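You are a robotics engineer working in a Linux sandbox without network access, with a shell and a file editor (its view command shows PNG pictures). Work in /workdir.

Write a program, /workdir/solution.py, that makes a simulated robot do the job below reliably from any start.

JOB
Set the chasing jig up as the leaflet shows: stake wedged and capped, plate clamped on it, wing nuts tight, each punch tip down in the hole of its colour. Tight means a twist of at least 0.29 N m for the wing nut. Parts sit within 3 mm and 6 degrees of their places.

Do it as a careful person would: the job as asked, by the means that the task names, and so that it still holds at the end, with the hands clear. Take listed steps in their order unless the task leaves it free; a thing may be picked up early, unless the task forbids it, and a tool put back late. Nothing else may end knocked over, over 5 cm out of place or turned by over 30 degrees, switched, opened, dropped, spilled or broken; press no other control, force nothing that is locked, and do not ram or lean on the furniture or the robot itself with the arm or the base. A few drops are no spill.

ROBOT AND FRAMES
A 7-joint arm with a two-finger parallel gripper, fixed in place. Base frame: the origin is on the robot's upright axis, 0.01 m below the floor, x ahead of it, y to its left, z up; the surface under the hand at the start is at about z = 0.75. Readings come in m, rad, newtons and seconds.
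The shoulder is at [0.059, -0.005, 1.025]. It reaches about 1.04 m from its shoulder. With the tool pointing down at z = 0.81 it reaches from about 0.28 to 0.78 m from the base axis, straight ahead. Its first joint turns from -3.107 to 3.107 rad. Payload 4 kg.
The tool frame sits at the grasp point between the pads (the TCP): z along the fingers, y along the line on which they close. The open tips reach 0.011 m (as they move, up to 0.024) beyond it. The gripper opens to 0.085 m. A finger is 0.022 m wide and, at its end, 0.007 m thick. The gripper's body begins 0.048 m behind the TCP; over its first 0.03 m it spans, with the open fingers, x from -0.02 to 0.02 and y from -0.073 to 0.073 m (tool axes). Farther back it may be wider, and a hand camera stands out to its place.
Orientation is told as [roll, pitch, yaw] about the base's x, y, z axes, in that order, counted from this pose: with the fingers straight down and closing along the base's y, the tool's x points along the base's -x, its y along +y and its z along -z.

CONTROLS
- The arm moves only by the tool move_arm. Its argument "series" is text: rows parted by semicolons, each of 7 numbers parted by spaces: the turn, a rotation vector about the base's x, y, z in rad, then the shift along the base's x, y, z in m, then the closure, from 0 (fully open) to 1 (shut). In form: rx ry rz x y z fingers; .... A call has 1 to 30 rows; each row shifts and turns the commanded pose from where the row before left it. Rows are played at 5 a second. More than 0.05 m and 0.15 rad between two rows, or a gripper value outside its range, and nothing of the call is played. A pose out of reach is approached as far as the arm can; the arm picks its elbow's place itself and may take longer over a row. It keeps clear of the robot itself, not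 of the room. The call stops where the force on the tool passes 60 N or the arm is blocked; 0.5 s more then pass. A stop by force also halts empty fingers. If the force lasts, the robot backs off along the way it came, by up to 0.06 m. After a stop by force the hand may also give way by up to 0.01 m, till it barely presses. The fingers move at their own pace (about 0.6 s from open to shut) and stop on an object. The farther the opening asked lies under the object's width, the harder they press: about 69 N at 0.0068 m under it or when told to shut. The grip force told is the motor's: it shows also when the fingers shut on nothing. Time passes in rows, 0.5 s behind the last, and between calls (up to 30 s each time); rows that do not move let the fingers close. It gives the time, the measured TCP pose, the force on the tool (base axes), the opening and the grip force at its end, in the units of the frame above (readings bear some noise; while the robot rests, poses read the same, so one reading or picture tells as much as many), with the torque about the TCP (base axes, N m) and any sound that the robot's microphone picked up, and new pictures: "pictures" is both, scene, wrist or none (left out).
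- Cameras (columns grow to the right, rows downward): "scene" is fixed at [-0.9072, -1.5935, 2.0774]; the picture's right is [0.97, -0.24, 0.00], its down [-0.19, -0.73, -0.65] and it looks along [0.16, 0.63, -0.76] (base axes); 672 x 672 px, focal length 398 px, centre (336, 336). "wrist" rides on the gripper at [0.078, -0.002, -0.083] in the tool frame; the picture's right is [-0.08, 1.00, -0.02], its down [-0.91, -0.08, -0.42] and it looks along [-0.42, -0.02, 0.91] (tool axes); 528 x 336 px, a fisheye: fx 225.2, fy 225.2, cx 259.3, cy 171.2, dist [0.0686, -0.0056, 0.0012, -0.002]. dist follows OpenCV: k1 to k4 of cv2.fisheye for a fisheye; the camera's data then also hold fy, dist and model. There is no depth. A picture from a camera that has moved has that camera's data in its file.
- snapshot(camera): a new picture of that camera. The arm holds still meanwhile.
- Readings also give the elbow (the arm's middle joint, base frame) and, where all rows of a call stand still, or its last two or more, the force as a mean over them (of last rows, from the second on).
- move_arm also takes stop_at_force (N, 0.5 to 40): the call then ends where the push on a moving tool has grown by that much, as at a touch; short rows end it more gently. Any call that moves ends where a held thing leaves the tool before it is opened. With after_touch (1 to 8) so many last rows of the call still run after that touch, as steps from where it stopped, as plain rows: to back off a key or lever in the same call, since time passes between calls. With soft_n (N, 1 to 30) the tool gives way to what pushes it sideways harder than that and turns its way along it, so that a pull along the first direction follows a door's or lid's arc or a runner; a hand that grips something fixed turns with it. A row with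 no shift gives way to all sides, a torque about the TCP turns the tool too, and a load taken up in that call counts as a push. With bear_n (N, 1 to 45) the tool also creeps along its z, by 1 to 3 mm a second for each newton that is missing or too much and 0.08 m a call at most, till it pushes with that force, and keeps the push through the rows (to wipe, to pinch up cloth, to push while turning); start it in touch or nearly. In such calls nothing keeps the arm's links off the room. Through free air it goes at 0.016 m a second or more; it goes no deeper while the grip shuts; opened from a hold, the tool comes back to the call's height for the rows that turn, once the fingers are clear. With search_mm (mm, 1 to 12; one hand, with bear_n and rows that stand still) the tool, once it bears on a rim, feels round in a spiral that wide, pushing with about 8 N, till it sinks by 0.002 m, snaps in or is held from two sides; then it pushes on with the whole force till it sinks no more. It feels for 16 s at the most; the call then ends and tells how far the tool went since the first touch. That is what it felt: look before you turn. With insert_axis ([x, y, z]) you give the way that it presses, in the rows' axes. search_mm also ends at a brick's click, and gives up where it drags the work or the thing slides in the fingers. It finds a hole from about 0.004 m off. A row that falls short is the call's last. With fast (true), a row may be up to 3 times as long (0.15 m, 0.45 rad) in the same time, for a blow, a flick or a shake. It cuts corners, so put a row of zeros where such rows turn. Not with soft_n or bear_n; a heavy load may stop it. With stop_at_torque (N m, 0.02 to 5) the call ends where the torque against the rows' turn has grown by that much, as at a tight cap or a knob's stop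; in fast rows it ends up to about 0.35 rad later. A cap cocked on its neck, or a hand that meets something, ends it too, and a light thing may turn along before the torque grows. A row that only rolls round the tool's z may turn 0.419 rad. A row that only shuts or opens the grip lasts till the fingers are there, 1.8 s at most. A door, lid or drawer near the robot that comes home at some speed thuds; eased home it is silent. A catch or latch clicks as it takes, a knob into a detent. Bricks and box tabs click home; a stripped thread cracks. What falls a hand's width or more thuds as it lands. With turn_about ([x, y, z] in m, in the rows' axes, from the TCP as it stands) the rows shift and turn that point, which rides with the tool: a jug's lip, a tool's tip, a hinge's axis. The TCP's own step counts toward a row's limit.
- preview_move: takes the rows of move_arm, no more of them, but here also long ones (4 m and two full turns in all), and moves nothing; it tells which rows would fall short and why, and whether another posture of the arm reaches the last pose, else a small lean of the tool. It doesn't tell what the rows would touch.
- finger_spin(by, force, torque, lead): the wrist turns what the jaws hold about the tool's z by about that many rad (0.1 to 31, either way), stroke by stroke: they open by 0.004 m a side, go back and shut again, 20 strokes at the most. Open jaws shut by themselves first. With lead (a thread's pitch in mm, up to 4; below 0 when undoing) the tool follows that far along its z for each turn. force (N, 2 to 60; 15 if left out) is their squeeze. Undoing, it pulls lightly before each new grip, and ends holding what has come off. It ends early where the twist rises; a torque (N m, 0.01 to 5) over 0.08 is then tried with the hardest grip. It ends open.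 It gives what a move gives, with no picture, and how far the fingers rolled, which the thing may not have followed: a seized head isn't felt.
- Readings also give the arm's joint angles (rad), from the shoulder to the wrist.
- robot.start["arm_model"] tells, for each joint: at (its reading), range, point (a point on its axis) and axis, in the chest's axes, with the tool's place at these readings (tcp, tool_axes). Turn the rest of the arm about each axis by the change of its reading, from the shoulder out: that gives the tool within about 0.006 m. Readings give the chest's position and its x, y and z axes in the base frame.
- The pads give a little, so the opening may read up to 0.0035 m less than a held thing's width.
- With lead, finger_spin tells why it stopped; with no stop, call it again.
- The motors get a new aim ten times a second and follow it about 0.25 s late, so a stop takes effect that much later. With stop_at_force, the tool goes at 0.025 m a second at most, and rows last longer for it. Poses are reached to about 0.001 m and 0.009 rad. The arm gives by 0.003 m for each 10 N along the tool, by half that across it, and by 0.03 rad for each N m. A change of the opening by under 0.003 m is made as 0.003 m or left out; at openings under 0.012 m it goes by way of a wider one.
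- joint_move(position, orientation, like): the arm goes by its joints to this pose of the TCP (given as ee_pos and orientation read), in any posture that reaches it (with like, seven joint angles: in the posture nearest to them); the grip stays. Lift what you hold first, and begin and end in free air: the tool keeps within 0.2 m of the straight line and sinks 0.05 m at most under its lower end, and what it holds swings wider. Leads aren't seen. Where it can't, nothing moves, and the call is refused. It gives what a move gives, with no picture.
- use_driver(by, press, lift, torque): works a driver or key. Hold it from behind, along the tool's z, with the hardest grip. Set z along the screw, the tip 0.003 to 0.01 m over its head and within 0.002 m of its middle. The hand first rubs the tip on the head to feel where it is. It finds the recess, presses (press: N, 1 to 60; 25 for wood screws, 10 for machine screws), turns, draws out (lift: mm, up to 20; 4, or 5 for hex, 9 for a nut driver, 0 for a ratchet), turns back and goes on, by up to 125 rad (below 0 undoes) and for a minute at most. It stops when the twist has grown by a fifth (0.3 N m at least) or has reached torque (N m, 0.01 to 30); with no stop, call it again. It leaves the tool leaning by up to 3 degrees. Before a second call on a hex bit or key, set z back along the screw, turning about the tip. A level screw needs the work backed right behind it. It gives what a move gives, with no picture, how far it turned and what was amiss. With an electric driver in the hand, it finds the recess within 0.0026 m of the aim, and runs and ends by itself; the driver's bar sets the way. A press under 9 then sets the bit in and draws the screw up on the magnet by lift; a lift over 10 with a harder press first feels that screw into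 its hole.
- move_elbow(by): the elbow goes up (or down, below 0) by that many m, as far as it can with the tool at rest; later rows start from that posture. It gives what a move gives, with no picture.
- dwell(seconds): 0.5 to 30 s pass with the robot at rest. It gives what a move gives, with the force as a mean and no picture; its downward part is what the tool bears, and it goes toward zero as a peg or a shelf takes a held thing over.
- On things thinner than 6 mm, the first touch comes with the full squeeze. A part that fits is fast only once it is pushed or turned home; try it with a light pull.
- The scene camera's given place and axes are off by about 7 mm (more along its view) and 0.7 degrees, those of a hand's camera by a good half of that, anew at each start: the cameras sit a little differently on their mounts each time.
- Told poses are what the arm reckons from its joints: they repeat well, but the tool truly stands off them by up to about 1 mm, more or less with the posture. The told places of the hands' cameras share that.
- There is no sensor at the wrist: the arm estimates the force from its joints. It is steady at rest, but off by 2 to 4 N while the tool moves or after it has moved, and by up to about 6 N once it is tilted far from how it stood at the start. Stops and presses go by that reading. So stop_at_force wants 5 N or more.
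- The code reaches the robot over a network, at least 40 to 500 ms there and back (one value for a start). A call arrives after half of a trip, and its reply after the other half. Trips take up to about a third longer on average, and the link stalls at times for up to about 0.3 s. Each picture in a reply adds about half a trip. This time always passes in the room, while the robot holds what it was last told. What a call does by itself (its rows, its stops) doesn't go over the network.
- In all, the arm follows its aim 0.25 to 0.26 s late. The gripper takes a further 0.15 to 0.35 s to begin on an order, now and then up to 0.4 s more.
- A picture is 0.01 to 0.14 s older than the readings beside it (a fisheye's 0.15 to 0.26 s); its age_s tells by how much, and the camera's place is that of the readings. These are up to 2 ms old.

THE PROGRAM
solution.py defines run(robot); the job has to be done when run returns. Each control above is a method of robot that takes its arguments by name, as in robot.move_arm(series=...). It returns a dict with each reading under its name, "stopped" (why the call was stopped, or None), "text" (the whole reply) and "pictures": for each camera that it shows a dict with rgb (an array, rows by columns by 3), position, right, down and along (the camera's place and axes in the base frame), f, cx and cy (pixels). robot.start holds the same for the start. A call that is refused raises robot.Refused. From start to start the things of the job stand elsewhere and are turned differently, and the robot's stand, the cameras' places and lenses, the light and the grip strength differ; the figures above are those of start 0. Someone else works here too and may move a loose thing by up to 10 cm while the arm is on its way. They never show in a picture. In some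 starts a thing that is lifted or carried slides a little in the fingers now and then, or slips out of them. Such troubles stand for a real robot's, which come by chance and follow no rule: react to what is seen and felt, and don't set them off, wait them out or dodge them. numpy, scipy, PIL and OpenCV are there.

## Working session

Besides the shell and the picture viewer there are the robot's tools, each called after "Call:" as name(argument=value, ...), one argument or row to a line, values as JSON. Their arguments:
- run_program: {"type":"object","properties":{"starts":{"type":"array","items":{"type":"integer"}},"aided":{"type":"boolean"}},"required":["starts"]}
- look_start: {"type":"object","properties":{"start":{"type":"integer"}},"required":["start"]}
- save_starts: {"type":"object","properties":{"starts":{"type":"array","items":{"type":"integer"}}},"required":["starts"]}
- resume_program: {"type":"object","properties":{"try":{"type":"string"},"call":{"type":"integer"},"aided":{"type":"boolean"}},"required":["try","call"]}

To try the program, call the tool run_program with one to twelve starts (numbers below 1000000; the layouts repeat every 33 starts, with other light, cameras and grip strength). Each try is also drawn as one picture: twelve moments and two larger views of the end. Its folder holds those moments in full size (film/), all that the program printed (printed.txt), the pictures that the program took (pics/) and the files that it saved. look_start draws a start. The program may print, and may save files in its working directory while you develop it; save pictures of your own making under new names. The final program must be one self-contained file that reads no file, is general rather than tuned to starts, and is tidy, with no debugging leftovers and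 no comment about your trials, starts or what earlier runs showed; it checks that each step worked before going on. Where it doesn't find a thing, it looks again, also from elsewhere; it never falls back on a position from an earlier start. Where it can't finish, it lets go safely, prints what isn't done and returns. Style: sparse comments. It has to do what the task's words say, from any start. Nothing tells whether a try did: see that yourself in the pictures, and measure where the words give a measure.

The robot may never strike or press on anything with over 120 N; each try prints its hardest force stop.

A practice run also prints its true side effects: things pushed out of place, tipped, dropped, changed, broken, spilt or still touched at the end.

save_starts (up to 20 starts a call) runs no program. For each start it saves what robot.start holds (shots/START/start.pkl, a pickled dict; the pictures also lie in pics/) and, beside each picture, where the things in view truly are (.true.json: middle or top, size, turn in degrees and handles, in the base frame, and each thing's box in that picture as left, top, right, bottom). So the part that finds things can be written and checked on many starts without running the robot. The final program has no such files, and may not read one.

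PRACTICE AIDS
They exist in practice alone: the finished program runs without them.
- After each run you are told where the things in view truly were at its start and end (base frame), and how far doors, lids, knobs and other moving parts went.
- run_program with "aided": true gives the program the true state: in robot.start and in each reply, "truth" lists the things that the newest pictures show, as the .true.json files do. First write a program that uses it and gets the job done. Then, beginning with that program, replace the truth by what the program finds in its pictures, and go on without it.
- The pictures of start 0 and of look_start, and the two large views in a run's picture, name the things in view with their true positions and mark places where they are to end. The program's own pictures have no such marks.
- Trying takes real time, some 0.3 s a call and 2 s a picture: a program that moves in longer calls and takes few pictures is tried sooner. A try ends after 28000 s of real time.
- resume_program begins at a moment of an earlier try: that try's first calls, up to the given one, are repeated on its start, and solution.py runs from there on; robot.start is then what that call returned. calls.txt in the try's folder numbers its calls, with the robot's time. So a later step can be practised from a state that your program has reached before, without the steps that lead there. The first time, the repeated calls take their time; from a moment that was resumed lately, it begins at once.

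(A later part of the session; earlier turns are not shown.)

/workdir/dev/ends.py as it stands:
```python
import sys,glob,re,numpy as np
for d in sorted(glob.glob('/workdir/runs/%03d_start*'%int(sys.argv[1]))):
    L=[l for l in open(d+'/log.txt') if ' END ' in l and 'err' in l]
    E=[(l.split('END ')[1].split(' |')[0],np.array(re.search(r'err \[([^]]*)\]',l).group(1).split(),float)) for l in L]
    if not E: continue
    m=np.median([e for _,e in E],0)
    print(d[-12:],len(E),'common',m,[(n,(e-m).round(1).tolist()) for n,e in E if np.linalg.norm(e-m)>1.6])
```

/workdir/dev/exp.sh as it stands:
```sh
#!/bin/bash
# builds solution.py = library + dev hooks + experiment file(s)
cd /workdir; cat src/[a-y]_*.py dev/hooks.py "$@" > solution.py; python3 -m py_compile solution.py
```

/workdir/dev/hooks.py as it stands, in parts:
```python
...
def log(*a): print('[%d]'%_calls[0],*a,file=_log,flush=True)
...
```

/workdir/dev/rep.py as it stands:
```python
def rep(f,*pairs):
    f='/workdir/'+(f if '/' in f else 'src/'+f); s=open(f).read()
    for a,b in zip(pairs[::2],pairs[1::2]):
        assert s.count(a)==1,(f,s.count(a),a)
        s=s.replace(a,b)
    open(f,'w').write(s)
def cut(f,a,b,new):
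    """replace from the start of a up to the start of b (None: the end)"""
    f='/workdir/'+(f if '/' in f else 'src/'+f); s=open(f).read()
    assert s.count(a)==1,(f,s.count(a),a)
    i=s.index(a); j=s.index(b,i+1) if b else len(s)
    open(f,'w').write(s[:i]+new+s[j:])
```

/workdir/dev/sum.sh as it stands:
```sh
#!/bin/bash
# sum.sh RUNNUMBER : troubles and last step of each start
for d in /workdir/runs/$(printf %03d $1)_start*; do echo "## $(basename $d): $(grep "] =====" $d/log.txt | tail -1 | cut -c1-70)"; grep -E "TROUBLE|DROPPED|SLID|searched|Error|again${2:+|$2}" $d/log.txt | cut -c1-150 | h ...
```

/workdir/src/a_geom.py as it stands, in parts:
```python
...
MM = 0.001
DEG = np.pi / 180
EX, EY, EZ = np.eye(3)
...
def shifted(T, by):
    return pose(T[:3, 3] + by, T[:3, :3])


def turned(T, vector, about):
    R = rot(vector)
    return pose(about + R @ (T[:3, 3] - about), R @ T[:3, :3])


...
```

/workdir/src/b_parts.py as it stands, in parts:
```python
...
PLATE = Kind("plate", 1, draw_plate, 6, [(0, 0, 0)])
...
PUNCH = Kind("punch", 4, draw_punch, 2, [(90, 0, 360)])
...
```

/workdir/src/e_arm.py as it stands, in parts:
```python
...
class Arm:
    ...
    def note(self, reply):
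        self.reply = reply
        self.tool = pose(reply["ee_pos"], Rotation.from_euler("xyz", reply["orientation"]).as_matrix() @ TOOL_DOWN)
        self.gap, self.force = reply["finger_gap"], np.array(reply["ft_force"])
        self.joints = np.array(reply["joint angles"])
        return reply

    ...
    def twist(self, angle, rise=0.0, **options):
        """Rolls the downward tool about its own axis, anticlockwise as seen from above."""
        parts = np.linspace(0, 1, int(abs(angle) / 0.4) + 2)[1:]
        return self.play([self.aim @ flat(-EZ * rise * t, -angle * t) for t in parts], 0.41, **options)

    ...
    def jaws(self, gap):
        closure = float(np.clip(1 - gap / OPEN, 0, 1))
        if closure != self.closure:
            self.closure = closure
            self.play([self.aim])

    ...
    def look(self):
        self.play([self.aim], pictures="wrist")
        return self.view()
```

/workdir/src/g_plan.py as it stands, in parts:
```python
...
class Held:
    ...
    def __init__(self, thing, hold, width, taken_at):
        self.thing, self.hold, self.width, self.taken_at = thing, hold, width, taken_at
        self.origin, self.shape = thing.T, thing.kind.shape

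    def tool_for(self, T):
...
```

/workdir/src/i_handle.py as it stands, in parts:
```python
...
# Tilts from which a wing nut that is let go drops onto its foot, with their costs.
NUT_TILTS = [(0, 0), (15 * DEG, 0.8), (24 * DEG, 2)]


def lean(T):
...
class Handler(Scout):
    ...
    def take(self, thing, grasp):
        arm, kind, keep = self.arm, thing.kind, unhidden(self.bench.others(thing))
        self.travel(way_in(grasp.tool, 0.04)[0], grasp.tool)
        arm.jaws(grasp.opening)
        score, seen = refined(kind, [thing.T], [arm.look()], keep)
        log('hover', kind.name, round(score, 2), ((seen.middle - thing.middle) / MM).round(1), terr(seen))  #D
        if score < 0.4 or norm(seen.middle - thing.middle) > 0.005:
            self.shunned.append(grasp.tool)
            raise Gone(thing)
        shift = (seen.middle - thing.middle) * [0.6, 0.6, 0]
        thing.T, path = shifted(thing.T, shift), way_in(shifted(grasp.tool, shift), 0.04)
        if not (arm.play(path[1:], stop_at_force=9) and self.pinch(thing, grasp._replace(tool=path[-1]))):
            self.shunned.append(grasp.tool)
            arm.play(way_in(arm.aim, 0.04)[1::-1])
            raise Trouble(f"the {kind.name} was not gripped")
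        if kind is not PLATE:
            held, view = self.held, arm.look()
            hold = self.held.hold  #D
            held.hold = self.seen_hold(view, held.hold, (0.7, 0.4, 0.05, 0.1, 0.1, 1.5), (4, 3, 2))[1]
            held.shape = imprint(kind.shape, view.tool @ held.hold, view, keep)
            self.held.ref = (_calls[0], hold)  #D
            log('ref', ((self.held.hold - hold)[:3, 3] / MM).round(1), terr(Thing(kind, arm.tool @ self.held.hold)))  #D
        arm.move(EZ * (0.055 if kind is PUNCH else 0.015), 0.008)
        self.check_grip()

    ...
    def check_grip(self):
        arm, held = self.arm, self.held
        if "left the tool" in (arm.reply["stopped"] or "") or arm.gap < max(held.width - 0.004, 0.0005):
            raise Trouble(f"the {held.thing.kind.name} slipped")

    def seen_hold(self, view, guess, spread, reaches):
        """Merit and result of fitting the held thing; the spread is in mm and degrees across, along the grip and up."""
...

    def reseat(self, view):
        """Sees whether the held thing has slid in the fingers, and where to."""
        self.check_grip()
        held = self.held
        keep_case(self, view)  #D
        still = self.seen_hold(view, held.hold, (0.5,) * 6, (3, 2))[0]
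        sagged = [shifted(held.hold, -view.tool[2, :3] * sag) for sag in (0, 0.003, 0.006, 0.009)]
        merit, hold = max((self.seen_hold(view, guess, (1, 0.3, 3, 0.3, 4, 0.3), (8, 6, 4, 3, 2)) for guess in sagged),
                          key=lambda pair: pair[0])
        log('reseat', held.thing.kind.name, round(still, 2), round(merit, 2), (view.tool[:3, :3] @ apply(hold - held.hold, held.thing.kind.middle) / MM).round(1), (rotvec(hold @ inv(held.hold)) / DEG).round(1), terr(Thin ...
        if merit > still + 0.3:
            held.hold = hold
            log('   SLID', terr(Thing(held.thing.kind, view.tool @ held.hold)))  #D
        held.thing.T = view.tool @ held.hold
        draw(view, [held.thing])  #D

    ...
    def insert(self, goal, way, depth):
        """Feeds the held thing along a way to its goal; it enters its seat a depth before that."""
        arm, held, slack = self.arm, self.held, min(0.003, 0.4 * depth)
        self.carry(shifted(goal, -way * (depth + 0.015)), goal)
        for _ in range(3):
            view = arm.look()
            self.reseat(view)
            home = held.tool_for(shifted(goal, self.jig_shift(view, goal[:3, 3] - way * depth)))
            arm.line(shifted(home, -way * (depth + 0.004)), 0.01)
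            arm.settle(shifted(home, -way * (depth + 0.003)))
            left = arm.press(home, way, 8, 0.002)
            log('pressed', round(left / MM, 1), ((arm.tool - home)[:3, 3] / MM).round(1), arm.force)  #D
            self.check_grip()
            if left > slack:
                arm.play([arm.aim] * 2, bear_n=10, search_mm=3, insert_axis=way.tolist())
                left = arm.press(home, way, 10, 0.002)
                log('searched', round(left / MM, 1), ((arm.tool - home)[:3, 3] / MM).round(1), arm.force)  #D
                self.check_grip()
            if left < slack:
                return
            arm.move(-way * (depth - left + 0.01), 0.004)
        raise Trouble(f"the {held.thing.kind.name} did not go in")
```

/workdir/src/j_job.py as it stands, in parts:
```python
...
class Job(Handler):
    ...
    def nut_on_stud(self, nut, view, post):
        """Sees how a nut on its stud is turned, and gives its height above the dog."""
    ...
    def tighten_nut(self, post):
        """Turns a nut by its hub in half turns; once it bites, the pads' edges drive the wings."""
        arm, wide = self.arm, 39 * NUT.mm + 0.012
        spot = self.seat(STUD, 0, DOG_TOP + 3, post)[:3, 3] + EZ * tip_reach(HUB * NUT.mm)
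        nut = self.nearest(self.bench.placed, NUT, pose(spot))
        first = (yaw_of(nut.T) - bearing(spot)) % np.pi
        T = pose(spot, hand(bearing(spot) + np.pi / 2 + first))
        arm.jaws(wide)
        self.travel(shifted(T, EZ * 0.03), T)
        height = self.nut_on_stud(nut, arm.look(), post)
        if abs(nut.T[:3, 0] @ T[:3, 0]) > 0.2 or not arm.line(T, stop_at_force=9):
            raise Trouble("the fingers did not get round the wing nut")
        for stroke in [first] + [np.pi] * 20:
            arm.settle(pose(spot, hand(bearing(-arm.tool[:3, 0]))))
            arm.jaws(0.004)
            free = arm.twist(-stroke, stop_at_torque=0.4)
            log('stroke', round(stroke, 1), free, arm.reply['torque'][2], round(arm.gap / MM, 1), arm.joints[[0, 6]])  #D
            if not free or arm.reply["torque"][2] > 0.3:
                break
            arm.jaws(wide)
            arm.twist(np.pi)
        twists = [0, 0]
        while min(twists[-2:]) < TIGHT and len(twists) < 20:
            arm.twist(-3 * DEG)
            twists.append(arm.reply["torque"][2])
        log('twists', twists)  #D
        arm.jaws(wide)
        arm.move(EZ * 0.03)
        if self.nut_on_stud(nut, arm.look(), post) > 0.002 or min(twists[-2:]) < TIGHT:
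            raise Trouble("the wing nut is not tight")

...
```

```bash
cd /workdir && python3 - <<'EOF'
exec(open('/workdir/dev/rep.py').read())
rep('i_handle.py',
'''        if kind is not PLATE:
            held, view''','''        if kind not in (PLATE, PUNCH):
            held, view''',
'''            held.hold = self.seen_hold(view, held.hold, (0.7''','''            held.hold = held.first_hold = self.seen_hold(view, held.hold, (0.7''',
'''    def reseat(self, view):
        """Sees whether the held thing has slid in the fingers, and where to."""
        self.check_grip()
        held = self.held
''','''    def reseat(self, view, proof=SLID):
        """Sees where the held thing has slid to, if that fits the view better than its first hold by so much."""
        self.check_grip()
        held = self.held
        held.hold = held.first_hold
''',
'''        sagged = [shifted(held.hold, -view.tool[2, :3] * sag) for sag in (0, 0.003, 0.006, 0.009)]
''','''        sagged = [shifted(turned(held.hold, EY * tilt * DEG, EZ * 0.015), -view.tool[2, :3] * sag * MM)
                  for sag in (0, 3, 6, 9) for tilt in ((0, -7, 7) if held.thing.kind is PUNCH else (0,))]
''',
'''        for _ in range(3):
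            view = arm.look()
            self.reseat(view)
''','''        for proof in (SLID, 0, np.inf):
            view = arm.look()
            self.reseat(view, proof)
''',
'''NUT_TILTS = [(0, 0), (15 * DEG, 0.8), (24 * DEG, 2)]
''','''NUT_TILTS = [(0, 0), (15 * DEG, 0.8), (24 * DEG, 2)]
SLID = 0.28
''')
rep('g_plan.py','''        self.origin, self.shape = thing.T, thing.kind.shape
''','''        self.first_hold, self.origin, self.shape = hold, thing.T, thing.kind.shape
''')
EOF
grep -n "not tight" -B22 runs/036_start52/log.txt | grep -v "stroke 3.1 True" | cut -c1-200; grep -n "not tight" -B8 runs/036_start54/log.txt | cut -c1-200
```

```text
145-[417] sighted wing nut 0.04 1.04 rest 0/0 0 | err [ 0.2  0.1 -0.7] yaw -0.4 tilt 0 
146-[417] plan wing nut 0.0
147-[420] hover wing nut 1.09 [ 0.1 -0.4  0. ] | err [ 0.3 -0.3 -0.7] yaw 0.9 tilt 0 
148-[422] gripped wing nut 0.0 64.9 lean 0
149-[423] ref [ 0.4 -0.1  0. ] | err [ 0.1  0.4 -0.3] yaw -0.5 tilt 0 
150-[429] reseat wing nut 1.41 1.43 [0.  0.2 0.7] [-0.   1.1  0. ] | err [-0.7 -0.3 -0.9] yaw -0.4 tilt 1  gap 0.0
151-[429] jig shift [-0.2  0.1 -0. ] 0.69
152-[432] pressed -0.7 [-0.   0.3 -0.7] [-0.5 -0.3  3.4]
153-[436] on stud 0.7 [ 0.  -0.   8.7] | err [-0.7 -0.5 -0.6] yaw 0.2 tilt 0 
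154-[436] ===== 14 tighten wing nut 2 t 913.1 cpu 61
155-[441] on stud 0.54 [-0.   0.1  8.8] | err [-0.7 -0.4 -0.6] yaw -0.0 tilt 0 
156-[445] stroke 1.7 True 0.25 16.0 [ 1.424 -0.96 ]
165-[503] twists [0, 0, 0.27, 0.28, 0.18, 0.37, 0.03, 0.13, 0.33, 0.09, 0.2, 0.15, 0.28, 0.03, 0.21, 0.12, 0.1, 0.38, 0.09, 0.27]
166-[506] on stud 0.62 [-0.2  0.   2.5] | err [-0.8 -0.5 -0.9] yaw 0.2 tilt 0 
167:[506] TROUBLE the wing nut is not tight
--
189-[581] gripped wing nut 0.0 65.1 lean 0
190-[582] ref [ 0. -0.  0.] | err [ 0.2 -0.  -0.6] yaw -1.5 tilt 0 
191-[587] reseat wing nut 1.47 1.46 [-0.  -0.3 -0.5] [-0.  -0.6  0. ] | err [ 0.1  0.5 -0.6] yaw -0.7 tilt 0  gap 0.0
192-[587] jig shift [-0.1 -0.   0. ] 0.55
193-[590] pressed -0.6 [ 0.3  0.4 -0.6] [ 0.8 -0.5  1.7]
194-[594] on stud 0.61 [-0.  -0.   8.9] | err [-0.1 -0.5 -0.4] yaw 0.6 tilt 0 
195-[594] ===== 16 tighten wing nut 3 t 1200.5 cpu 66
196-[598] on stud 0.53 [ 0.  -0.   8.9] | err [-0.1 -0.5 -0.5] yaw -0.4 tilt 0 
197-[602] stroke 1.5 True 0.26 16.4 [ 1.122 -0.983]
209-[672] twists [0, 0, 0.32, 0.21, 0.21, 0.19, 0.37, 0.24, 0.31, 0.4, 0.18, 0.21, 0.34, 0.21, 0.41, 0.25, 0.17, 0.26, 0.21, 0.22]
210-[675] on stud 0.52 [-0.2  0.1  1.4] | err [-0.3 -0.4  0. ] yaw -1.0 tilt 0 
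211:[675] TROUBLE the wing nut is not tight
132-[381] stroke 1.6 True -0.04 16.7 [ 0.939 -1.101]
133-[386] stroke 3.1 True -0.16 16.7 [ 0.941 -1.105]
134-[391] stroke 3.1 True -0.14 16.7 [ 0.939 -1.101]
135-[396] stroke 3.1 True -0.05 16.7 [ 0.937 -1.096]
136-[400] stroke 3.1 True 0.15 16.7 [ 0.942 -1.107]
137-[405] stroke 3.1 False -0.15 16.7 [ 0.937 -1.061]
138-[423] twists [0, 0, -0.04, 0.07, -0.08, -0.1, -0.01, -0.04, -0.08, -0.01, -0.08, 0.1, -0.19, -0.05, 0.04, 0.05, -0.03, -0.15, 0.04, -0.11]
139-[426] on stud 0.59 [0.  0.  6.2] | err [ 0.1 -0.   1.1] yaw 0.8 tilt 0 
140:[426] TROUBLE the wing nut is not tight
```

```bash
cd /workdir && for d in runs/036_start*; do grep -E "stroke|twists" $d/log.txt | awk '/stroke/{printf "%s%s ", $5, ($4=="False"?"F":"")} /twists/{$1="";$2="";$3="";$4=""; print "|" $0}'; done | cut -c1-220; grep -n "stop_at_torque': 0.4" runs/036_start52/trace.txt | sed -n '12,13p' | cut -c1-600
```

```text
-0.05 0.06 0.06 0.01 0.14 -0.04 0.01 0.04 0.02 0.02 -0.01 -0.13F |    0.54, 0.44, 0.58, 0.45, 0.33, 0.21, 0.19, 0.18, 0.18, 0.13, 0.08, 0.15, 0.36, 0.61, 0.73]
0.03 0.15 -0.03 0.08 -0.03 -0.03 0.02 0.13 0.0 -0.05 0.03 -0.16F |    0.16, 0.24, 0.21, 0.35, 0.35, 0.37, 0.34, 0.39, 0.36, 0.54, 0.56, 0.52, 0.65, 0.69]
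0.05 -0.1 -0.02 -0.01 0.01 0.0 0.0 0.07 0.06 0.03 -0.06 -0.23F |    0.21, 0.06, -0.1, 0.15, 0.23, 0.28, 0.43, 0.5, 0.63, 0.45, 0.5, 0.69, 0.68]
0.15 0.0 -0.08 -0.03 0.12 -0.03 0.04 -0.01 0.14 0.08 -0.1F |    0.2, 0.29, 0.15, 0.08, 0.25, 0.31, 0.32, 0.45, 0.55, 0.37, 0.46, 0.58, 0.59, 0.78, 0.73]
-0.01 -0.11 -0.08 -0.07 -0.06 -0.16 0.02 -0.16 -0.14 -0.06 -0.37F |    0.4, 0.51, 0.51, 0.62, 0.84]
-0.07 0.07 -0.01 -0.06 -0.17 -0.05 -0.02 -0.11 -0.06 -0.1 0.02F |    0.16, 0.17, 0.12, 0.3, 0.22, 0.32, 0.44, 0.4, 0.46, 0.59, 0.66, 0.78]
0.03 -0.02 -0.09 0.05 -0.11 0.11 0.08 0.0 0.12 0.04 0.01 0.08 -0.34F |    0.46, 0.57, 0.39, 0.35, 0.34, 0.24, 0.36, 0.54, 0.63, 0.55, 0.58, 0.5, 0.87, 0.51, 0.99, 0.68]
0.14 0.0 -0.11 -0.04 -0.06 -0.05 -0.07 0.12 -0.01 -0.09 -0.12 -0.08 -0.55F |    0.54, 0.33, 0.43, 0.31, 0.17, 0.1, 0.25, 0.26, 0.4, 0.63, 0.86]
0.03 -0.03 -0.07 -0.08 0.05 -0.06 -0.11 -0.09 0.01 -0.02 0.16 0.1 -0.48F |    0.26, 0.28, 0.34, 0.1, 0.28, 0.49, 0.5, 0.38, 0.42, 0.43, 0.7, 0.63]
-0.07 -0.02 0.01 0.05 0.05 0.05 -0.04 0.04 0.12 -0.06 0.02 0.04 -0.04 0.13 -0.34F |    0.11, 0.24, 0.56, 0.6, 0.78]
-0.01 0.07 0.04 0.02 -0.01 0.06 0.04 0.01 -0.02 -0.07 -0.02 0.03 -0.09 0.19 -0.06F |    0.06, 0.43, 0.64, 0.82]
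0.04 -0.1 -0.04 0.06 -0.02 -0.04 -0.06 0.03 0.03 0.0 -0.11 -0.07 -0.07 -0.01 -0.04F |    0.39, 0.49, 0.58, 0.37, 0.75, 0.65]
0.22 0.21 0.05 0.27 0.27 0.24 0.24 0.26 0.28 0.27 0.13 0.23 0.26 0.58 |    0.37, 0.43, 0.47, 0.37, 0.25, 0.21, 0.24, 0.3, 0.51, 0.65, 0.55, 0.78, 0.73]
0.25 0.02 0.04 0.2 0.15 0.16 0.24 -0.02 0.4 |    0.27, 0.28, 0.18, 0.37, 0.03, 0.13, 0.33, 0.09, 0.2, 0.15, 0.28, 0.03, 0.21, 0.12, 0.1, 0.38, 0.09, 0.27]
0.26 0.21 0.29 0.26 0.39 |    0.34, 0.27, 0.01, 0.1, 0.05, 0.07, 0.05, 0.52, 0.59, 0.61, 0.61]
0.26 0.18 0.29 0.18 0.21 0.21 0.26 0.24 0.17 0.12 0.17 0.34 |    0.32, 0.21, 0.21, 0.19, 0.37, 0.24, 0.31, 0.4, 0.18, 0.21, 0.34, 0.21, 0.41, 0.25, 0.17, 0.26, 0.21, 0.22]
0.2 0.23 -0.22F |    0.1, 0.13, 0.58, 0.89, 0.84]
-0.04 -0.16 -0.14 -0.05 0.15 -0.15F |    -0.04, 0.07, -0.08, -0.1, -0.01, -0.04, -0.08, -0.01, -0.08, 0.1, -0.19, -0.05, 0.04, 0.05, -0.03, -0.15, 0.04, -0.11]
-0.06 0.03 0.06 0.08 0.08 -0.05 0.08 0.0 -0.81F |    0.03, -0.17, 0.35, 0.62, 0.77]
-0.15 0.02 -0.02 -0.1 0.0 -0.23 -0.17 -0.18 -0.06 -0.29 -0.16 -0.01 0.04 0.0F |    0.43, 0.42, 0.34, 0.36, 0.43, 0.07, 0.41, 0.2, 0.13, -0.28, 0.1, -0.03, 0.06, 0.5, 0.49, 0.63, 0.8]
-0.05 0.03 -0.07 0.07 0.1 -0.07 0.04 0.06 -0.03 0.02 0.02 0.02 0.12 0.24 -0.49F |    -0.08, -0.19, 0.14, 0.49, 0.82, 0.82]
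368:368 move_arm {'stop_at_torque': 0.4, 'n': 8, 'd': [0.0, 0.0, 0.0], 'g': 4.0} -> ee_pos=[0.5785, 0.2469, 0.925] orientation=[-0.002, 0.0, 1.97] ft_force=[1.2, -2.4, 0.9] torque=[0.19, -0.39, 0.23] finger_gap=0.016 grip_force=64.5 joint angles=[0.969, 0.97, 1.244, 1.222, -0.899, 1.513, -1.04] joints allow=[2.094, -5.236]
373:373 move_arm {'stop_at_torque': 0.4, 'n': 8, 'd': [0.0, 0.0, 0.0], 'g': 4.0} -> ee_pos=[0.5784, 0.2468, 0.924] orientation=[-0.008, 0.002, 1.969] ft_force=[2.5, -2.7, 0.9] torque=[-0.03, -0.21, 0.26] finger_gap=0.016 grip_force=64.5 joint angles=[0.974, 0.967, 1.241, 1.236, -0.899, 1.497, -1.038] joints allow=[2.094, -5.236]
```

```bash
cd /workdir && for s in 52 54 40; do echo $s; grep -A60 -m1 "stop_at_torque': 0.4" runs/036_start$s/trace.txt | sed -E "s/^([0-9]+) move_arm \{(.*)'n': ([0-9]+).*'g': ([0-9.]+).*torque=\[[^,]*,[^,]*, ([^]]*)\].*/n\3g\4:\5/" | tr '\n' ' ' | cut -c1-1000; echo; done
```

```text
52
n5g4.0:0.22 n1g53.1:0.27 n8g53.1:0.19 n1g53.1:0.25 n1g4.0:0.35 n8g4.0:0.21 n1g53.1:-0.02 n8g53.1:0.21 n1g53.1:0.33 n1g4.0:0.22 n8g4.0:0.05 n1g53.1:0.12 n8g53.1:0.17 n1g53.1:0.3 n1g4.0:0.19 n8g4.0:0.27 n1g53.1:0.05 n8g53.1:0.11 n1g53.1:0.23 n1g4.0:0.25 n8g4.0:0.27 n1g53.1:0.3 n8g53.1:0.34 n1g53.1:0.35 n1g4.0:0.2 n8g4.0:0.24 n1g53.1:0.1 n8g53.1:0.28 n1g53.1:0.26 n1g4.0:0.26 n8g4.0:0.24 n1g53.1:0.23 n8g53.1:0.19 n1g53.1:-0.04 n1g4.0:0.05 n8g4.0:0.26 n1g53.1:0.25 n8g53.1:0.29 n1g53.1:0.33 n1g4.0:0.34 n8g4.0:0.28 n1g53.1:0.11 n8g53.1:0.17 n1g53.1:0.18 n1g4.0:0.21 n8g4.0:0.27 n1g53.1:0.15 n8g53.1:0.21 n1g53.1:0.22 n1g4.0:0.3 n8g4.0:0.13 n1g53.1:0.15 n8g53.1:0.08 n1g53.1:0.17 n1g4.0:0.31 n8g4.0:0.23 n1g53.1:-0.01 n8g53.1:0.24 n1g53.1:0.01 n1g4.0:0.1 n8g4.0:0.26 

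54
n5g4.0:-0.04 n1g54.5:-0.04 n8g54.5:-0.08 n1g54.5:-0.13 n1g4.0:-0.2 n8g4.0:-0.16 n1g54.5:0.07 n8g54.5:-0.26 n1g54.5:-0.03 n1g4.0:-0.02 n8g4.0:-0.14 n1g54.5:-0.08 n8g54.5:-0.21 n1g54.5:-0.18 n1g4.0:-0.27 n8g4.0:-0.05 n1g54.5:-0.03 n8g54.5:0.13 n1g4.0:-0.06 n8g4.0:0.15 n1g54.5:-0.08 n8g54.5:-0.08 n1g54.5:-0.18 n1g4.0:-0.36 n8g4.0:-0.15 n1g4.0:-0.04 n1g4.0:0.07 n1g4.0:-0.08 n1g4.0:-0.1 n1g4.0:-0.01 n1g4.0:-0.04 n1g4.0:-0.08 n1g4.0:-0.01 n1g4.0:-0.08 n1g4.0:0.1 n1g4.0:-0.19 n1g4.0:-0.05 n1g4.0:0.04 n1g4.0:0.05 n1g4.0:-0.03 n1g4.0:-0.15 n1g4.0:0.04 n1g4.0:-0.11 n1g54.5:-0.23 n2g54.5:-0.3 n1g54.5:-0.29 n1g54.5:0.07 428 joint_move {'position': [0.5776101814635906, 0.2551043407754907, 0.9650853642180357], 'orientation': [0.09161448074007916, -0.08907793640612738, 2.6209325308960802], 'like': [0.6972466683945457, 0.8747316131837319, 0.6694999999999999, 0.89957301277827, -0.48599999999999993, 1.6254917008326544, -0.7049974194665365]} -> ee_pos=[0.5782, 0.2546, 0.9656] orientation=[0.092, -0.088, 

40
n4g4.0:0.15 n1g54.0:0.1 n8g54.0:0.01 n1g54.0:0.1 n1g4.0:0.07 n8g4.0:0.0 n1g54.0:-0.04 n8g54.0:-0.02 n1g4.0:0.0 n8g4.0:-0.08 n1g54.0:-0.12 n8g54.0:0.09 n1g54.0:0.08 n1g4.0:0.08 n8g4.0:-0.03 n1g54.0:0.04 n8g54.0:-0.01 n1g54.0:0.01 n1g4.0:0.01 n8g4.0:0.12 n1g54.0:0.08 n8g54.0:-0.1 n1g4.0:-0.05 n8g4.0:-0.03 n1g54.0:-0.03 n8g54.0:-0.15 n1g4.0:-0.14 n8g4.0:0.04 n1g54.0:-0.03 n8g54.0:-0.05 n1g54.0:-0.05 n1g4.0:-0.08 n8g4.0:-0.01 n1g54.0:0.02 n8g54.0:0.02 n1g54.0:0.05 n1g4.0:0.07 n8g4.0:0.14 n1g54.0:-0.02 n8g54.0:-0.15 n1g4.0:-0.15 n8g4.0:0.08 n1g54.0:0.02 n8g54.0:-0.14 n1g54.0:-0.15 n1g4.0:-0.16 n8g4.0:-0.1 n1g4.0:0.2 n1g4.0:0.29 n1g4.0:0.15 n1g4.0:0.08 n1g4.0:0.25 n1g4.0:0.31 n1g4.0:0.32 n1g4.0:0.45 n1g4.0:0.55 n1g4.0:0.37 n1g4.0:0.46 n1g4.0:0.58 n1g4.0:0.59 n1g4.0:0.78 
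```

```bash
cd /workdir && python3 - <<'EOF'
exec(open('/workdir/dev/rep.py').read())
rep('j_job.py',
'''        height = self.nut_on_stud(nut, arm.look(), post)
''','''        self.nut_on_stud(nut, arm.look(), post)
        idle = [arm.torque]
''',
'''            arm.jaws(0.004)
            free = arm.twist(-stroke, stop_at_torque=0.4)
            log('stroke', round(stroke, 1), free, arm.reply['torque'][2], round(arm.gap / MM, 1), arm.joints[[0, 6]])  #D
            if not free or arm.reply["torque"][2] > 0.3:
''','''            idle.append(arm.torque)
            arm.jaws(0.004)
            free = arm.twist(-stroke, stop_at_torque=0.4)
            log('stroke', round(stroke, 1), free, round(arm.torque - np.mean(idle), 2), round(arm.gap / MM, 1), arm.joints[[0, 6]])  #D
            if not free or arm.torque > np.mean(idle) + 0.35:
''',
'''len(twists) < 20:''','''len(twists) < 26:''',
'''twists.append(arm.reply["torque"][2])
        log('twists', twists)  #D''','''twists.append(arm.torque - np.mean(idle))
        log('twists', np.round(twists, 2))  #D''')
rep('e_arm.py','''        self.gap, self.force = reply["finger_gap"], np.array(reply["ft_force"])
        self.joints = np.array(reply["joint angles"])
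''','''        self.gap, self.torque, self.joints = reply["finger_gap"], reply["torque"][2], np.array(reply["joint angles"])
        self.force = np.array(reply["ft_force"])  #D
''')
rep('i_handle.py','if merit > still + 0.3:','if merit > still + proof:')
EOF
grep -n "arm.force\|self.force" src/*.py | grep -v '#D$'; dev/exp.sh
```

```text
(no output)
```

Call:
run_program(
  starts=[100,101,102,103,104,108,109,111],
  aided=true,
)

```text
start 100: the program ran to its end; ended at 1619 s after 811 calls; force stops 0; side effects: none; picture: runs/039_start100/film.png
truly, at the start (base frame, m): round steel stake middle [0.479, 0.55, 0.78], turned -40.0 degrees; pale wedge middle [0.284, 0.725, 0.753], turned 74.0 degrees; leather cap middle [0.075, 0.672, 0.751], turned 110.0 degrees; fish scale plate middle [0.181, 0.516, 0.752], turned 113.0 degrees; clamp dog middle [0.521, -0.011, 0.748], turned -169.0 degrees; clamp dog middle [0.628, -0.033, 0.748], turned 28.0 degrees; clamp dog middle [0.6, 0.12, 0.748], turned -87.0 degrees; red banded punch middle [0.72, 0.108, 0.796], turned -13.0 degrees; yellow banded punch middle [0.675, 0.178, 0.796], turned -138.0 degrees; green banded punch middle [0.697, 0.143, 0.796], turned -20.0 degrees; wing nut middle [0.862, 0.11, 0.75], turned -87.0 degrees; wing nut middle [0.553, 0.065, 0.75], turned 147.0 degrees
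truly, at the end (base frame, m): fish scale plate middle [0.403, 0.344, 0.863], turned 75.0 degrees; clamp dog middle [0.42, 0.252, 0.877], turned -79.0 degrees; clamp dog middle [0.315, 0.375, 0.877], turned 160.0 degrees; clamp dog middle [0.474, 0.404, 0.877], turned 40.0 degrees; red banded punch middle [0.467, 0.192, 0.813], turned -20.0 degrees; yellow banded punch middle [0.499, 0.221, 0.813], turned -43.0 degrees; green banded punch middle [0.534, 0.25, 0.813], turned 120.0 degrees; blue banded punch middle [0.567, 0.278, 0.813], turned 151.0 degrees; wing nut middle [0.314, 0.375, 0.892], turned 112.0 degrees; wing nut middle [0.42, 0.251, 0.892], turned 83.0 degrees; wing nut middle [0.474, 0.405, 0.892], turned 98.0 degrees; stake keeper middle [0.375, 0.581, 0.762], turned -79.0 degrees; punch stand middle [0.686, 0.161, 0.768], turned -57.0 degrees
The chasing jig is set up.

start 101: the program ran to its end; ended at 776 s after 236 calls; force stops 0; side effects: none; picture: runs/039_start101/film.png
truly, at the start (base frame, m): round steel stake middle [0.74, 0.512, 0.771], turned -143.0 degrees; pale wedge middle [0.407, 0.619, 0.743], turned -53.0 degrees; leather cap middle [0.621, 0.495, 0.742], turned -31.0 degrees; fish scale plate middle [0.386, 0.42, 0.742], turned -163.0 degrees; clamp dog middle [0.328, 0.125, 0.738], turned -61.0 degrees; clamp dog middle [0.72, -0.015, 0.738], turned 45.0 degrees; clamp dog middle [0.412, -0.055, 0.738], turned -162.0 degrees; red banded punch middle [0.556, -0.128, 0.786], turned 15.0 degrees; yellow banded punch middle [0.602, -0.199, 0.786], turned -47.0 degrees; green banded punch middle [0.579, -0.163, 0.786], turned -105.0 degrees; blue banded punch middle [0.533, -0.092, 0.786], turned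 -106.0 degrees; wing nut middle [0.576, -0.303, 0.741], turned -147.0 degrees; wing nut middle [0.501, -0.223, 0.741], turned 107.0 degrees; stake keeper middle [0.621, 0.362, 0.753], turned -38.0 degrees
truly, at the end (base frame, m): round steel stake middle [0.656, 0.439, 0.77], turned 93.0 degrees; pale wedge middle [0.407, 0.619, 0.743], turned -53.0 degrees; leather cap middle [0.621, 0.495, 0.742], turned -31.0 degrees; fish scale plate middle [0.386, 0.42, 0.742], turned -163.0 degrees; clamp dog middle [0.328, 0.125, 0.738], turned -61.0 degrees; clamp dog middle [0.72, -0.015, 0.738], turned 45.0 degrees; clamp dog middle [0.412, -0.055, 0.738], turned -162.0 degrees; red banded punch middle [0.556, -0.128, 0.786], turned 15.0 degrees; yellow banded punch middle [0.602, -0.199, 0.786], turned -47.0 degrees; green banded punch middle [0.579, -0.163, 0.786], turned -105.0 degrees; blue banded punch middle [0.533, -0.092, 0.786], turned -106.0 degrees; wing nut middle [0.576, -0.303, 0.741], turned -147.0 degrees; wing nut middle [0.501, -0.223, 0.741], turned 107.0 degrees; wing nut middle [0.756, -0.128, 0.741], turned -105.0 degrees; stake keeper middle [0.621, 0.362, 0.753], turned -38.0 degrees; leaflet middle [0.829, 0.216, 0.858], turned -82.0 degrees
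Stopped because no stake was found. Not done: set the stake, feed the wedge, drive the wedge, cap the stake, lay the plate, centre the plate, set dog 1, set dog 2, set dog 3, start wing nut 1, tighten wing nut 1, start wing nut 2, tighten wing nut 2, start wing nut 3, tighten wing nut 3, rack punch 1, rack punch 2, rack punch 3, rack punch 4.

start 102: the program ran to its end; ended at 1453 s after 746 calls; force stops 0; side effects: none; picture: runs/039_start102/film.png
truly, at the start (base frame, m): round steel stake middle [0.29, 0.79, 0.773], turned -105.0 degrees; pale wedge middle [-0.003, 0.619, 0.744], turned -30.0 degrees; leather cap middle [-0.045, 0.682, 0.743], turned -77.0 degrees; fish scale plate middle [0.093, 0.487, 0.743], turned 122.0 degrees; clamp dog middle [0.556, 0.093, 0.739], turned -113.0 degrees; clamp dog middle [0.632, 0.329, 0.739], turned -33.0 degrees; clamp dog middle [0.54, -0.017, 0.739], turned 21.0 degrees; red banded punch middle [0.623, 0.184, 0.79], turned -175.0 degrees; yellow banded punch middle [0.558, 0.248, 0.79], turned 27.0 degrees; green banded punch middle [0.525, 0.28, 0.79], turned -68.0 degrees; blue banded punch middle [0.59, 0.216, 0.79], turned 40.0 degrees; wing nut middle [0.333, 0.107, 0.742], turned 140.0 degrees; wing nut middle [0.694, 0.229, 0.742], turned -6.0 degrees; wing nut middle [0.645, -0.005, 0.742], turned -118.0 degrees; punch stand middle [0.574, 0.232, 0.76], turned -44.0 degrees
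truly, at the end (base frame, m): fish scale plate middle [0.302, 0.375, 0.863], turned 65.0 degrees; clamp dog middle [0.204, 0.4, 0.879], turned 166.0 degrees; clamp dog middle [0.371, 0.448, 0.879], turned 45.0 degrees; clamp dog middle [0.329, 0.28, 0.879], turned -74.0 degrees; red banded punch middle [0.385, 0.219, 0.809], turned 168.0 degrees; yellow banded punch middle [0.418, 0.253, 0.809], turned -16.0 degrees; green banded punch middle [0.451, 0.288, 0.809], turned -60.0 degrees; blue banded punch middle [0.484, 0.321, 0.809], turned 174.0 degrees; wing nut middle [0.372, 0.448, 0.895], turned 34.0 degrees; wing nut middle [0.203, 0.4, 0.895], turned 51.0 degrees; wing nut middle [0.328, 0.278, 0.895], turned 33.0 degrees; stake keeper middle [0.268, 0.603, 0.754], turned -47.0 degrees; punch stand middle [0.574, 0.232, 0.76], turned -44.0 degrees
The chasing jig is set up.

start 103: the program ran to its end; ended at 1410 s after 766 calls; force stops 0; side effects: none; picture: runs/039_start103/film.png
truly, at the start (base frame, m): round steel stake middle [0.642, 0.143, 0.778], turned 40.0 degrees; pale wedge middle [0.564, 0.533, 0.751], turned 111.0 degrees; leather cap middle [0.713, 0.476, 0.75], turned 64.0 degrees; fish scale plate middle [0.392, 0.344, 0.75], turned -87.0 degrees; clamp dog middle [0.391, -0.248, 0.746], turned -92.0 degrees; clamp dog middle [0.444, -0.419, 0.746], turned 107.0 degrees; clamp dog middle [0.429, -0.324, 0.746], turned -168.0 degrees; red banded punch middle [0.486, -0.24, 0.794], turned 153.0 degrees; yellow banded punch middle [0.485, -0.197, 0.794], turned -121.0 degrees; green banded punch middle [0.484, -0.111, 0.794], turned -101.0 degrees; blue banded punch middle [0.485, -0.154, 0.794], turned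 -74.0 degrees; wing nut middle [0.351, -0.173, 0.749], turned -106.0 degrees; wing nut middle [0.579, -0.271, 0.749], turned -178.0 degrees; stake keeper middle [0.596, 0.322, 0.76], turned -123.0 degrees
truly, at the end (base frame, m): fish scale plate middle [0.46, 0.122, 0.863], turned 78.0 degrees; clamp dog middle [0.556, 0.126, 0.877], turned 2.0 degrees; clamp dog middle [0.418, 0.038, 0.877], turned -118.0 degrees; clamp dog middle [0.411, 0.202, 0.877], turned 122.0 degrees; red banded punch middle [0.419, -0.04, 0.812], turned 138.0 degrees; yellow banded punch middle [0.464, -0.036, 0.812], turned -30.0 degrees; green banded punch middle [0.508, -0.035, 0.812], turned -9.0 degrees; blue banded punch middle [0.553, -0.032, 0.812], turned 62.0 degrees; wing nut middle [0.41, 0.202, 0.892], turned 42.0 degrees; wing nut middle [0.556, 0.127, 0.892], turned -173.0 degrees; wing nut middle [0.418, 0.037, 0.892], turned 5.0 degrees; punch stand middle [0.485, -0.175, 0.766], turned -89.0 degrees; stake keeper middle [0.596, 0.322, 0.76], turned -123.0 degrees
The chasing jig is set up.

start 104: the program ran to its end; ended at 1637 s after 706 calls; force stops 0; side effects: none; picture: runs/039_start104/film.png
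truly, at the start (base frame, m): round steel stake middle [0.671, 0.032, 0.787], turned -174.0 degrees; pale wedge middle [0.545, 0.389, 0.758], turned 12.0 degrees; leather cap middle [0.474, 0.321, 0.757], turned 59.0 degrees; fish scale plate middle [0.685, 0.311, 0.757], turned 123.0 degrees; clamp dog middle [0.352, -0.507, 0.752], turned -13.0 degrees; clamp dog middle [0.239, -0.485, 0.752], turned -17.0 degrees; clamp dog middle [0.554, -0.373, 0.752], turned 75.0 degrees; red banded punch middle [0.423, -0.325, 0.803], turned 160.0 degrees; yellow banded punch middle [0.416, -0.37, 0.803], turned -105.0 degrees; green banded punch middle [0.409, -0.414, 0.803], turned 89.0 degrees; blue banded punch middle [0.431, -0.281, 0.803], turned 100.0 degrees; wing nut middle [0.179, -0.401, 0.756], turned 170.0 degrees; wing nut middle [0.35, -0.246, 0.756], turned -91.0 degrees; wing nut middle [0.312, -0.317, 0.756], turned 52.0 degrees; punch stand middle [0.42, -0.348, 0.774], turned -99.0 degrees
truly, at the end (base frame, m): pale wedge middle [0.429, -0.037, 0.804], turned -104.0 degrees; fish scale plate middle [0.446, -0.042, 0.875], turned -117.0 degrees; clamp dog middle [0.421, 0.053, 0.89], turned 106.0 degrees; clamp dog middle [0.378, -0.112, 0.89], turned -134.0 degrees; clamp dog middle [0.542, -0.066, 0.89], turned -15.0 degrees; red banded punch middle [0.355, -0.189, 0.822], turned 139.0 degrees; yellow banded punch middle [0.401, -0.201, 0.822], turned -37.0 degrees; green banded punch middle [0.446, -0.212, 0.822], turned 110.0 degrees; blue banded punch middle [0.491, -0.225, 0.822], turned -131.0 degrees; wing nut middle [0.377, -0.113, 0.906], turned -37.0 degrees; wing nut middle [0.544, -0.066, 0.906], turned 155.0 degrees; wing nut middle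 [0.42, 0.055, 0.906], turned -10.0 degrees; stake keeper middle [0.569, 0.13, 0.768], turned -78.0 degrees; punch stand middle [0.42, -0.348, 0.774], turned -99.0 degrees
The chasing jig is set up.

start 108: the program ran to its end; ended at 1606 s after 723 calls; force stops 0; side effects: none; picture: runs/039_start108/film.png
truly, at the start (base frame, m): round steel stake middle [0.62, 0.314, 0.772], turned 112.0 degrees; pale wedge middle [0.511, 0.427, 0.743], turned -56.0 degrees; leather cap middle [0.296, 0.514, 0.741], turned 21.0 degrees; fish scale plate middle [0.349, 0.26, 0.741], turned -21.0 degrees; clamp dog middle [0.429, -0.216, 0.737], turned -124.0 degrees; clamp dog middle [0.365, -0.352, 0.737], turned 18.0 degrees; clamp dog middle [0.369, -0.47, 0.737], turned 122.0 degrees; red banded punch middle [0.596, -0.361, 0.789], turned -151.0 degrees; yellow banded punch middle [0.565, -0.275, 0.789], turned -173.0 degrees; green banded punch middle [0.581, -0.318, 0.789], turned 56.0 degrees; blue banded punch middle [0.55, -0.231, 0.789], turned -48.0 degrees; wing nut middle [0.457, -0.342, 0.74], turned 29.0 degrees; wing nut middle [0.309, -0.325, 0.74], turned 7.0 degrees; wing nut middle [0.626, -0.036, 0.74], turned -120.0 degrees; stake keeper middle [0.564, 0.234, 0.753], turned -43.0 degrees; leaflet middle [0.791, 0.046, 0.87], turned -80.0 degrees
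truly, at the end (base frame, m): pale wedge middle [0.413, 0.021, 0.79], turned -87.0 degrees; fish scale plate middle [0.432, 0.024, 0.863], turned 133.0 degrees; clamp dog middle [0.534, 0.029, 0.878], turned 5.0 degrees; clamp dog middle [0.377, 0.107, 0.878], turned 124.0 degrees; clamp dog middle [0.389, -0.068, 0.878], turned -116.0 degrees; red banded punch middle [0.391, -0.151, 0.808], turned -177.0 degrees; yellow banded punch middle [0.438, -0.148, 0.808], turned -113.0 degrees; green banded punch middle [0.486, -0.146, 0.808], turned 69.0 degrees; blue banded punch middle [0.534, -0.141, 0.808], turned -36.0 degrees; wing nut middle [0.388, -0.07, 0.894], turned -45.0 degrees; wing nut middle [0.376, 0.107, 0.894], turned -11.0 degrees; wing nut middle [0.535, 0.029, 0.894], turned 169.0 degrees; stake keeper middle [0.564, 0.234, 0.753], turned -43.0 degrees; leaflet middle [0.791, 0.046, 0.87], turned -80.0 degrees; punch stand middle [0.573, -0.296, 0.759], turned -70.0 degrees
The chasing jig is set up.

start 109: the program ran to its end; ended at 1709 s after 794 calls; force stops 0; side effects: none; picture: runs/039_start109/film.png
truly, at the start (base frame, m): round steel stake middle [0.271, 0.698, 0.787], turned -107.0 degrees; pale wedge middle [-0.105, 0.763, 0.76], turned -56.0 degrees; leather cap middle [0.052, 0.798, 0.759], turned 67.0 degrees; fish scale plate middle [0.012, 0.581, 0.759], turned 127.0 degrees; clamp dog middle [0.547, 0.433, 0.755], turned 65.0 degrees; clamp dog middle [0.418, 0.211, 0.755], turned -133.0 degrees; clamp dog middle [0.5, 0.095, 0.755], turned 57.0 degrees; red banded punch middle [0.468, 0.371, 0.803], turned -23.0 degrees; yellow banded punch middle [0.504, 0.348, 0.803], turned -2.0 degrees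; green banded punch middle [0.54, 0.326, 0.803], turned -133.0 degrees; blue banded punch middle [0.577, 0.303, 0.803], turned 179.0 degrees; wing nut middle [0.402, 0.321, 0.758], turned 73.0 degrees; wing nut middle [0.322, 0.297, 0.758], turned 38.0 degrees; wing nut middle [0.237, 0.297, 0.758], turned 27.0 degrees
truly, at the end (base frame, m): pale wedge middle [0.23, 0.48, 0.804], turned -46.0 degrees; fish scale plate middle [0.243, 0.493, 0.872], turned -39.0 degrees; clamp dog middle [0.31, 0.558, 0.886], turned 44.0 degrees; clamp dog middle [0.153, 0.52, 0.886], turned 163.0 degrees; clamp dog middle [0.264, 0.401, 0.886], turned -77.0 degrees; red banded punch middle [0.315, 0.343, 0.821], turned -53.0 degrees; yellow banded punch middle [0.347, 0.374, 0.821], turned 73.0 degrees; green banded punch middle [0.38, 0.406, 0.821], turned -58.0 degrees; blue banded punch middle [0.412, 0.436, 0.821], turned -46.0 degrees; wing nut middle [0.312, 0.559, 0.901], turned 6.0 degrees; wing nut middle [0.265, 0.4, 0.901], turned 3.0 degrees; wing nut middle [0.151, 0.52, 0.901], turned 29.0 degrees; stake keeper middle [0.137, 0.681, 0.789], turned 3.0 degrees; punch stand middle [0.522, 0.337, 0.775], turned -32.0 degrees
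The chasing jig is set up.

start 111: the program ran to its end; ended at 1360 s after 698 calls; force stops 0; side effects: none; picture: runs/039_start111/film.png
truly, at the start (base frame, m): round steel stake middle [0.438, 0.387, 0.771], turned -153.0 degrees; pale wedge middle [0.303, 0.708, 0.744], turned -20.0 degrees; leather cap middle [0.257, 0.609, 0.743], turned -67.0 degrees; fish scale plate middle [0.325, 0.496, 0.743], turned 10.0 degrees; clamp dog middle [0.609, 0.17, 0.739], turned -129.0 degrees; clamp dog middle [0.37, -0.267, 0.739], turned 12.0 degrees; clamp dog middle [0.658, 0.024, 0.739], turned -99.0 degrees; red banded punch middle [0.536, -0.046, 0.787], turned -143.0 degrees; yellow banded punch middle [0.548, -0.005, 0.787], turned -16.0 degrees; green banded punch middle [0.525, -0.086, 0.787], turned 34.0 degrees; blue banded punch middle [0.513, -0.127, 0.787], turned 136.0 degrees; wing nut middle [0.313, 0.028, 0.742], turned -43.0 degrees; wing nut middle [0.265, 0.092, 0.742], turned 34.0 degrees; wing nut middle [0.342, -0.079, 0.742], turned -165.0 degrees; punch stand middle [0.531, -0.066, 0.759], turned -106.0 degrees; stake keeper middle [0.505, 0.445, 0.754], turned -76.0 degrees
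truly, at the end (base frame, m): pale wedge middle [0.38, 0.213, 0.788], turned -79.0 degrees; fish scale plate middle [0.396, 0.216, 0.855], turned 155.0 degrees; clamp dog middle [0.489, 0.234, 0.869], turned 10.0 degrees; clamp dog middle [0.367, 0.129, 0.869], turned -109.0 degrees; clamp dog middle [0.337, 0.286, 0.869], turned 131.0 degrees; red banded punch middle [0.378, 0.053, 0.804], turned -116.0 degrees; yellow banded punch middle [0.421, 0.061, 0.804], turned 99.0 degrees; green banded punch middle [0.465, 0.069, 0.804], turned 150.0 degrees; blue banded punch middle [0.508, 0.078, 0.804], turned -78.0 degrees; wing nut middle [0.337, 0.288, 0.884], turned 152.0 degrees; wing nut middle [0.49, 0.233, 0.884], turned -45.0 degrees; wing nut middle [0.366, 0.127, 0.884], turned -64.0 degrees; punch stand middle [0.531, -0.066, 0.759], turned -106.0 degrees; stake keeper middle [0.505, 0.445, 0.754], turned -76.0 degrees
The chasing jig is set up.
```

```bash
cd /workdir && dev/sum.sh 39 "REFUSED|no way|dragged" 10; head -30 runs/039_start101/log.txt | cut -c1-200; python3 dev/ends.py 39
```

```text
## 039_start100: [807] ===== end t 1611.5
[82]    SLID | err [0.8 0.5 5. ] yaw -0.4 tilt 4 
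[104]    SLID | err [-5.  -5.  -0.2] yaw -0.6 tilt 9 
[156] TROUBLE the plate slipped
[223] TROUBLE the dog is not where it was
[316] no way True the held thing left the tool; the commanded pose is now the measured one
[316] TROUBLE the way was not free
[317] DROPPED wing nut at [0.1664 0.5035 0.0747] from [0.1874 0.5295]
[317] TROUBLE the wing nut is not where it was
## 039_start101: [234] ===== end t 773.3
[51] no way True stopped in row 3: the arm was blocked; the commanded pose is now the measured one
[51] TROUBLE the way was not free
[78] no way True stopped in row 3: the arm was blocked; the commanded pose is now the measured one
[78] TROUBLE the way was not free
[87] TROUBLE the stake is not where it was
[131] TROUBLE no stake was found
[149] TROUBLE no stake was found
[166] TROUBLE no stake was found
[183] TROUBLE no stake was found
[200] TROUBLE no stake was found
## 039_start102: [743] ===== end t 1447.5
[135] TROUBLE the plate slipped
[155] TROUBLE the plate was not gripped
[170] TROUBLE the plate slipped
[453] REFUSED, then True [-0.58  1.03 -0.17  1.67 -0.87  1.17  2.62] [-0.23  0.7   0.    1.91 -0.86  0.72 -0.91]
## 039_start103: [763] ===== end t 1405.4
[104] TROUBLE the cap is not where it was
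[191]    SLID | err [ 0.1 -0.7  0.9] yaw 0.8 tilt 3 
[527] no way True the held thing left the tool; the commanded pose is now the measured one
[527] TROUBLE the way was not free
[528] DROPPED wing nut at [ 0.5344 -0.3479  0.049 ] from [ 0.5778 -0.2826]
[528] TROUBLE the wing nut is not where it was
[570] REFUSED, then True [-0.78  0.92  0.03  1.16 -0.22  1.12 -1.15] [-1.16  0.96  0.    1.68 -1.35  1.    2.54]
## 039_start104: [703] ===== end t 1629.9
[57]    SLID | err [-0.   0.1 -0.9] yaw 2.5 tilt 0 
[264] REFUSED, then True [-1.27  0.8   0.04  1.4  -0.24  0.99 -1.23] [-1.49  0.9   0.27  1.92 -1.6   1.14  2.72]
## 039_start108: [720] ===== end t 1599.4
[210] searched -1.6 [-1.3 -0.7 -1.6] [-2.8  1.2 -1.3]
[322] searched -3.5 [ 0.4 -2.2 -3.5] [ 0.1  0.6 -0.8]
[440] searched -2.3 [ 0.5 -2.8 -2.3] [ 0.3 -0.8  0.2]
[550] searched -1.7 [ 0.5 -2.1 -1.7] [1.9 0.9 0.4]
## 039_start109: [791] ===== end t 1704.0
[22] no way False None
[22] no way False None
[22] no way False None
[22] no way False None
[22] no way False None
[48] searched 50.3 [-1.2  1.3 50.3] [-0.1  3.1 -2.6]
[50]    SLID | err [ 0.7 -0.4 -1.6] yaw -7.7 tilt 3 
[56] searched 48.0 [ 0.7 -0.1 48. ] [ 0.4 -1.3 -2.2]
[64] searched 51.0 [-0.2  1.5 51. ] [-0.8 -1.  -0.3]
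[65] TROUBLE the stake did not go in
## 039_start111: [695] ===== end t 1356.0
[99] TROUBLE the cap is not where it was
[0] ===== 0 find the jig t 0.0 cpu 0
[16] jig [0.4946 0.162  0.7332] 7.78246412957945 0.9954982062097193
[16] ===== 1 find the parts t 40.8 cpu 2
[32] stock [('plate', np.float64(1.25)), ('punch stand', np.float64(1.18)), ('punch', np.int64(1)), ('punch', np.int64(2)), ('punch', np.int64(0)), ('punch', np.int64(3)), ('keeper', np.float64(1.16))
[32] ===== 2 set the stake t 71.8 cpu 39
[36] sighted stake 0.04 1.34 rest 0/0 0 | err [-0.6 -0.1 -1.4] yaw -35.1 tilt 0 
[40]   slant rest 0/0 | err [ 0.4  0.2 -1.4] yaw -0.5 tilt 0 
[40] plan stake 1.75
[45] hover stake 1.28 [-1.2  0.2 -0. ] | err [-0.8  0.3 -1.4] yaw -0.0 tilt 0 
[48] gripped stake -0.1 55.7 lean 30
[49] ref [-0.5 -0.  -0.3] | err [-0.8  0.7 -1.3] yaw -0.6 tilt 0 
[51] no way True stopped in row 3: the arm was blocked; the commanded pose is now the measured one
[51] TROUBLE the way was not free
[58] sighted stake 0.04 1.36 rest 0/0 0 | err [-0.4  0.6 -1.4] yaw -37.3 tilt 0 
[66]   slant rest 0/0 | err [ 0.7  0.9 -1.3] yaw 0.1 tilt 0 
[66] plan stake 2.17
[72] hover stake 1.2 [-0.2  0.1  0. ] | err [ 0.4  1.  -1.3] yaw -2.2 tilt 0 
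[75] gripped stake -0.1 55.9 lean 30
[76] ref [-0.6 -0.4  0.4] | err [ 1.3  0.9 -1.4] yaw -0.1 tilt 0 
[78] no way True stopped in row 3: the arm was blocked; the commanded pose is now the measured one
[78] TROUBLE the way was not free
[87] TROUBLE the stake is not where it was
[90] sighted stake 0.16 0.87 rest 0/0 16 | err [-4.5 55.5 15.8] yaw 3.1 tilt 180 
[94] sighted stake 0.16 0.66 rest 0/0 16 | err [-6.  61.2 15.8] yaw -3.0 tilt 180 
[115] stock [('punch stand', np.float64(1.23)), ('punch', np.int64(1)), ('punch', np.int64(2)), ('punch', np.int64(0)), ('punch', np.int64(3)), ('plate', np.float64(1.23)), ('keeper', np.float64(1.15)
[131] stock [('plate', np.float64(1.24)), ('punch stand', np.float64(1.18)), ('punch', np.int64(1)), ('punch', np.int64(2)), ('punch', np.int64(0)), ('punch', np.int64(3)), ('keeper', np.float64(1.17)
[131] TROUBLE no stake was found
[149] stock [('plate', np.float64(1.28)), ('keeper', np.float64(1.12)), ('punch stand', np.float64(1.06)), ('punch', np.int64(1)), ('punch', np.int64(2)), ('punch', np.int64(0)), ('punch', np.int64(3)
[149] TROUBLE no stake was found
[166] stock [('plate', np.float64(1.2)), ('keeper', np.float64(1.19)), ('punch stand', np.float64(1.18)), ('punch', np.int64(1)), ('punch', np.int64(2)), ('punch', np.int64(0)), ('punch', np.int64(3))
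039_start100 13 common [ 1.   0.2 -0.8] []
039_start102 14 common [-0.3  1.  -0.8] []
039_start103 14 common [-0.7  -0.3   0.15] []
039_start104 14 common [ 0.2   0.05 -0.55] []
039_start108 14 common [-0.55  0.4  -0.75] [('wing nut', [1.0, -0.2, 1.4]), ('wing nut', [-0.0, 1.5, -1.8]), ('wing nut', [-0.4, 0.1, 2.0]), ('punch', [-1.7, -1.1, -0.6]), ('punch', [0.4, -2.0, -0.6])]
039_start109 14 common [ 0.05 -0.5  -0.55] []
039_start111 14 common [ 0.   -0.45 -0.2 ] []
```

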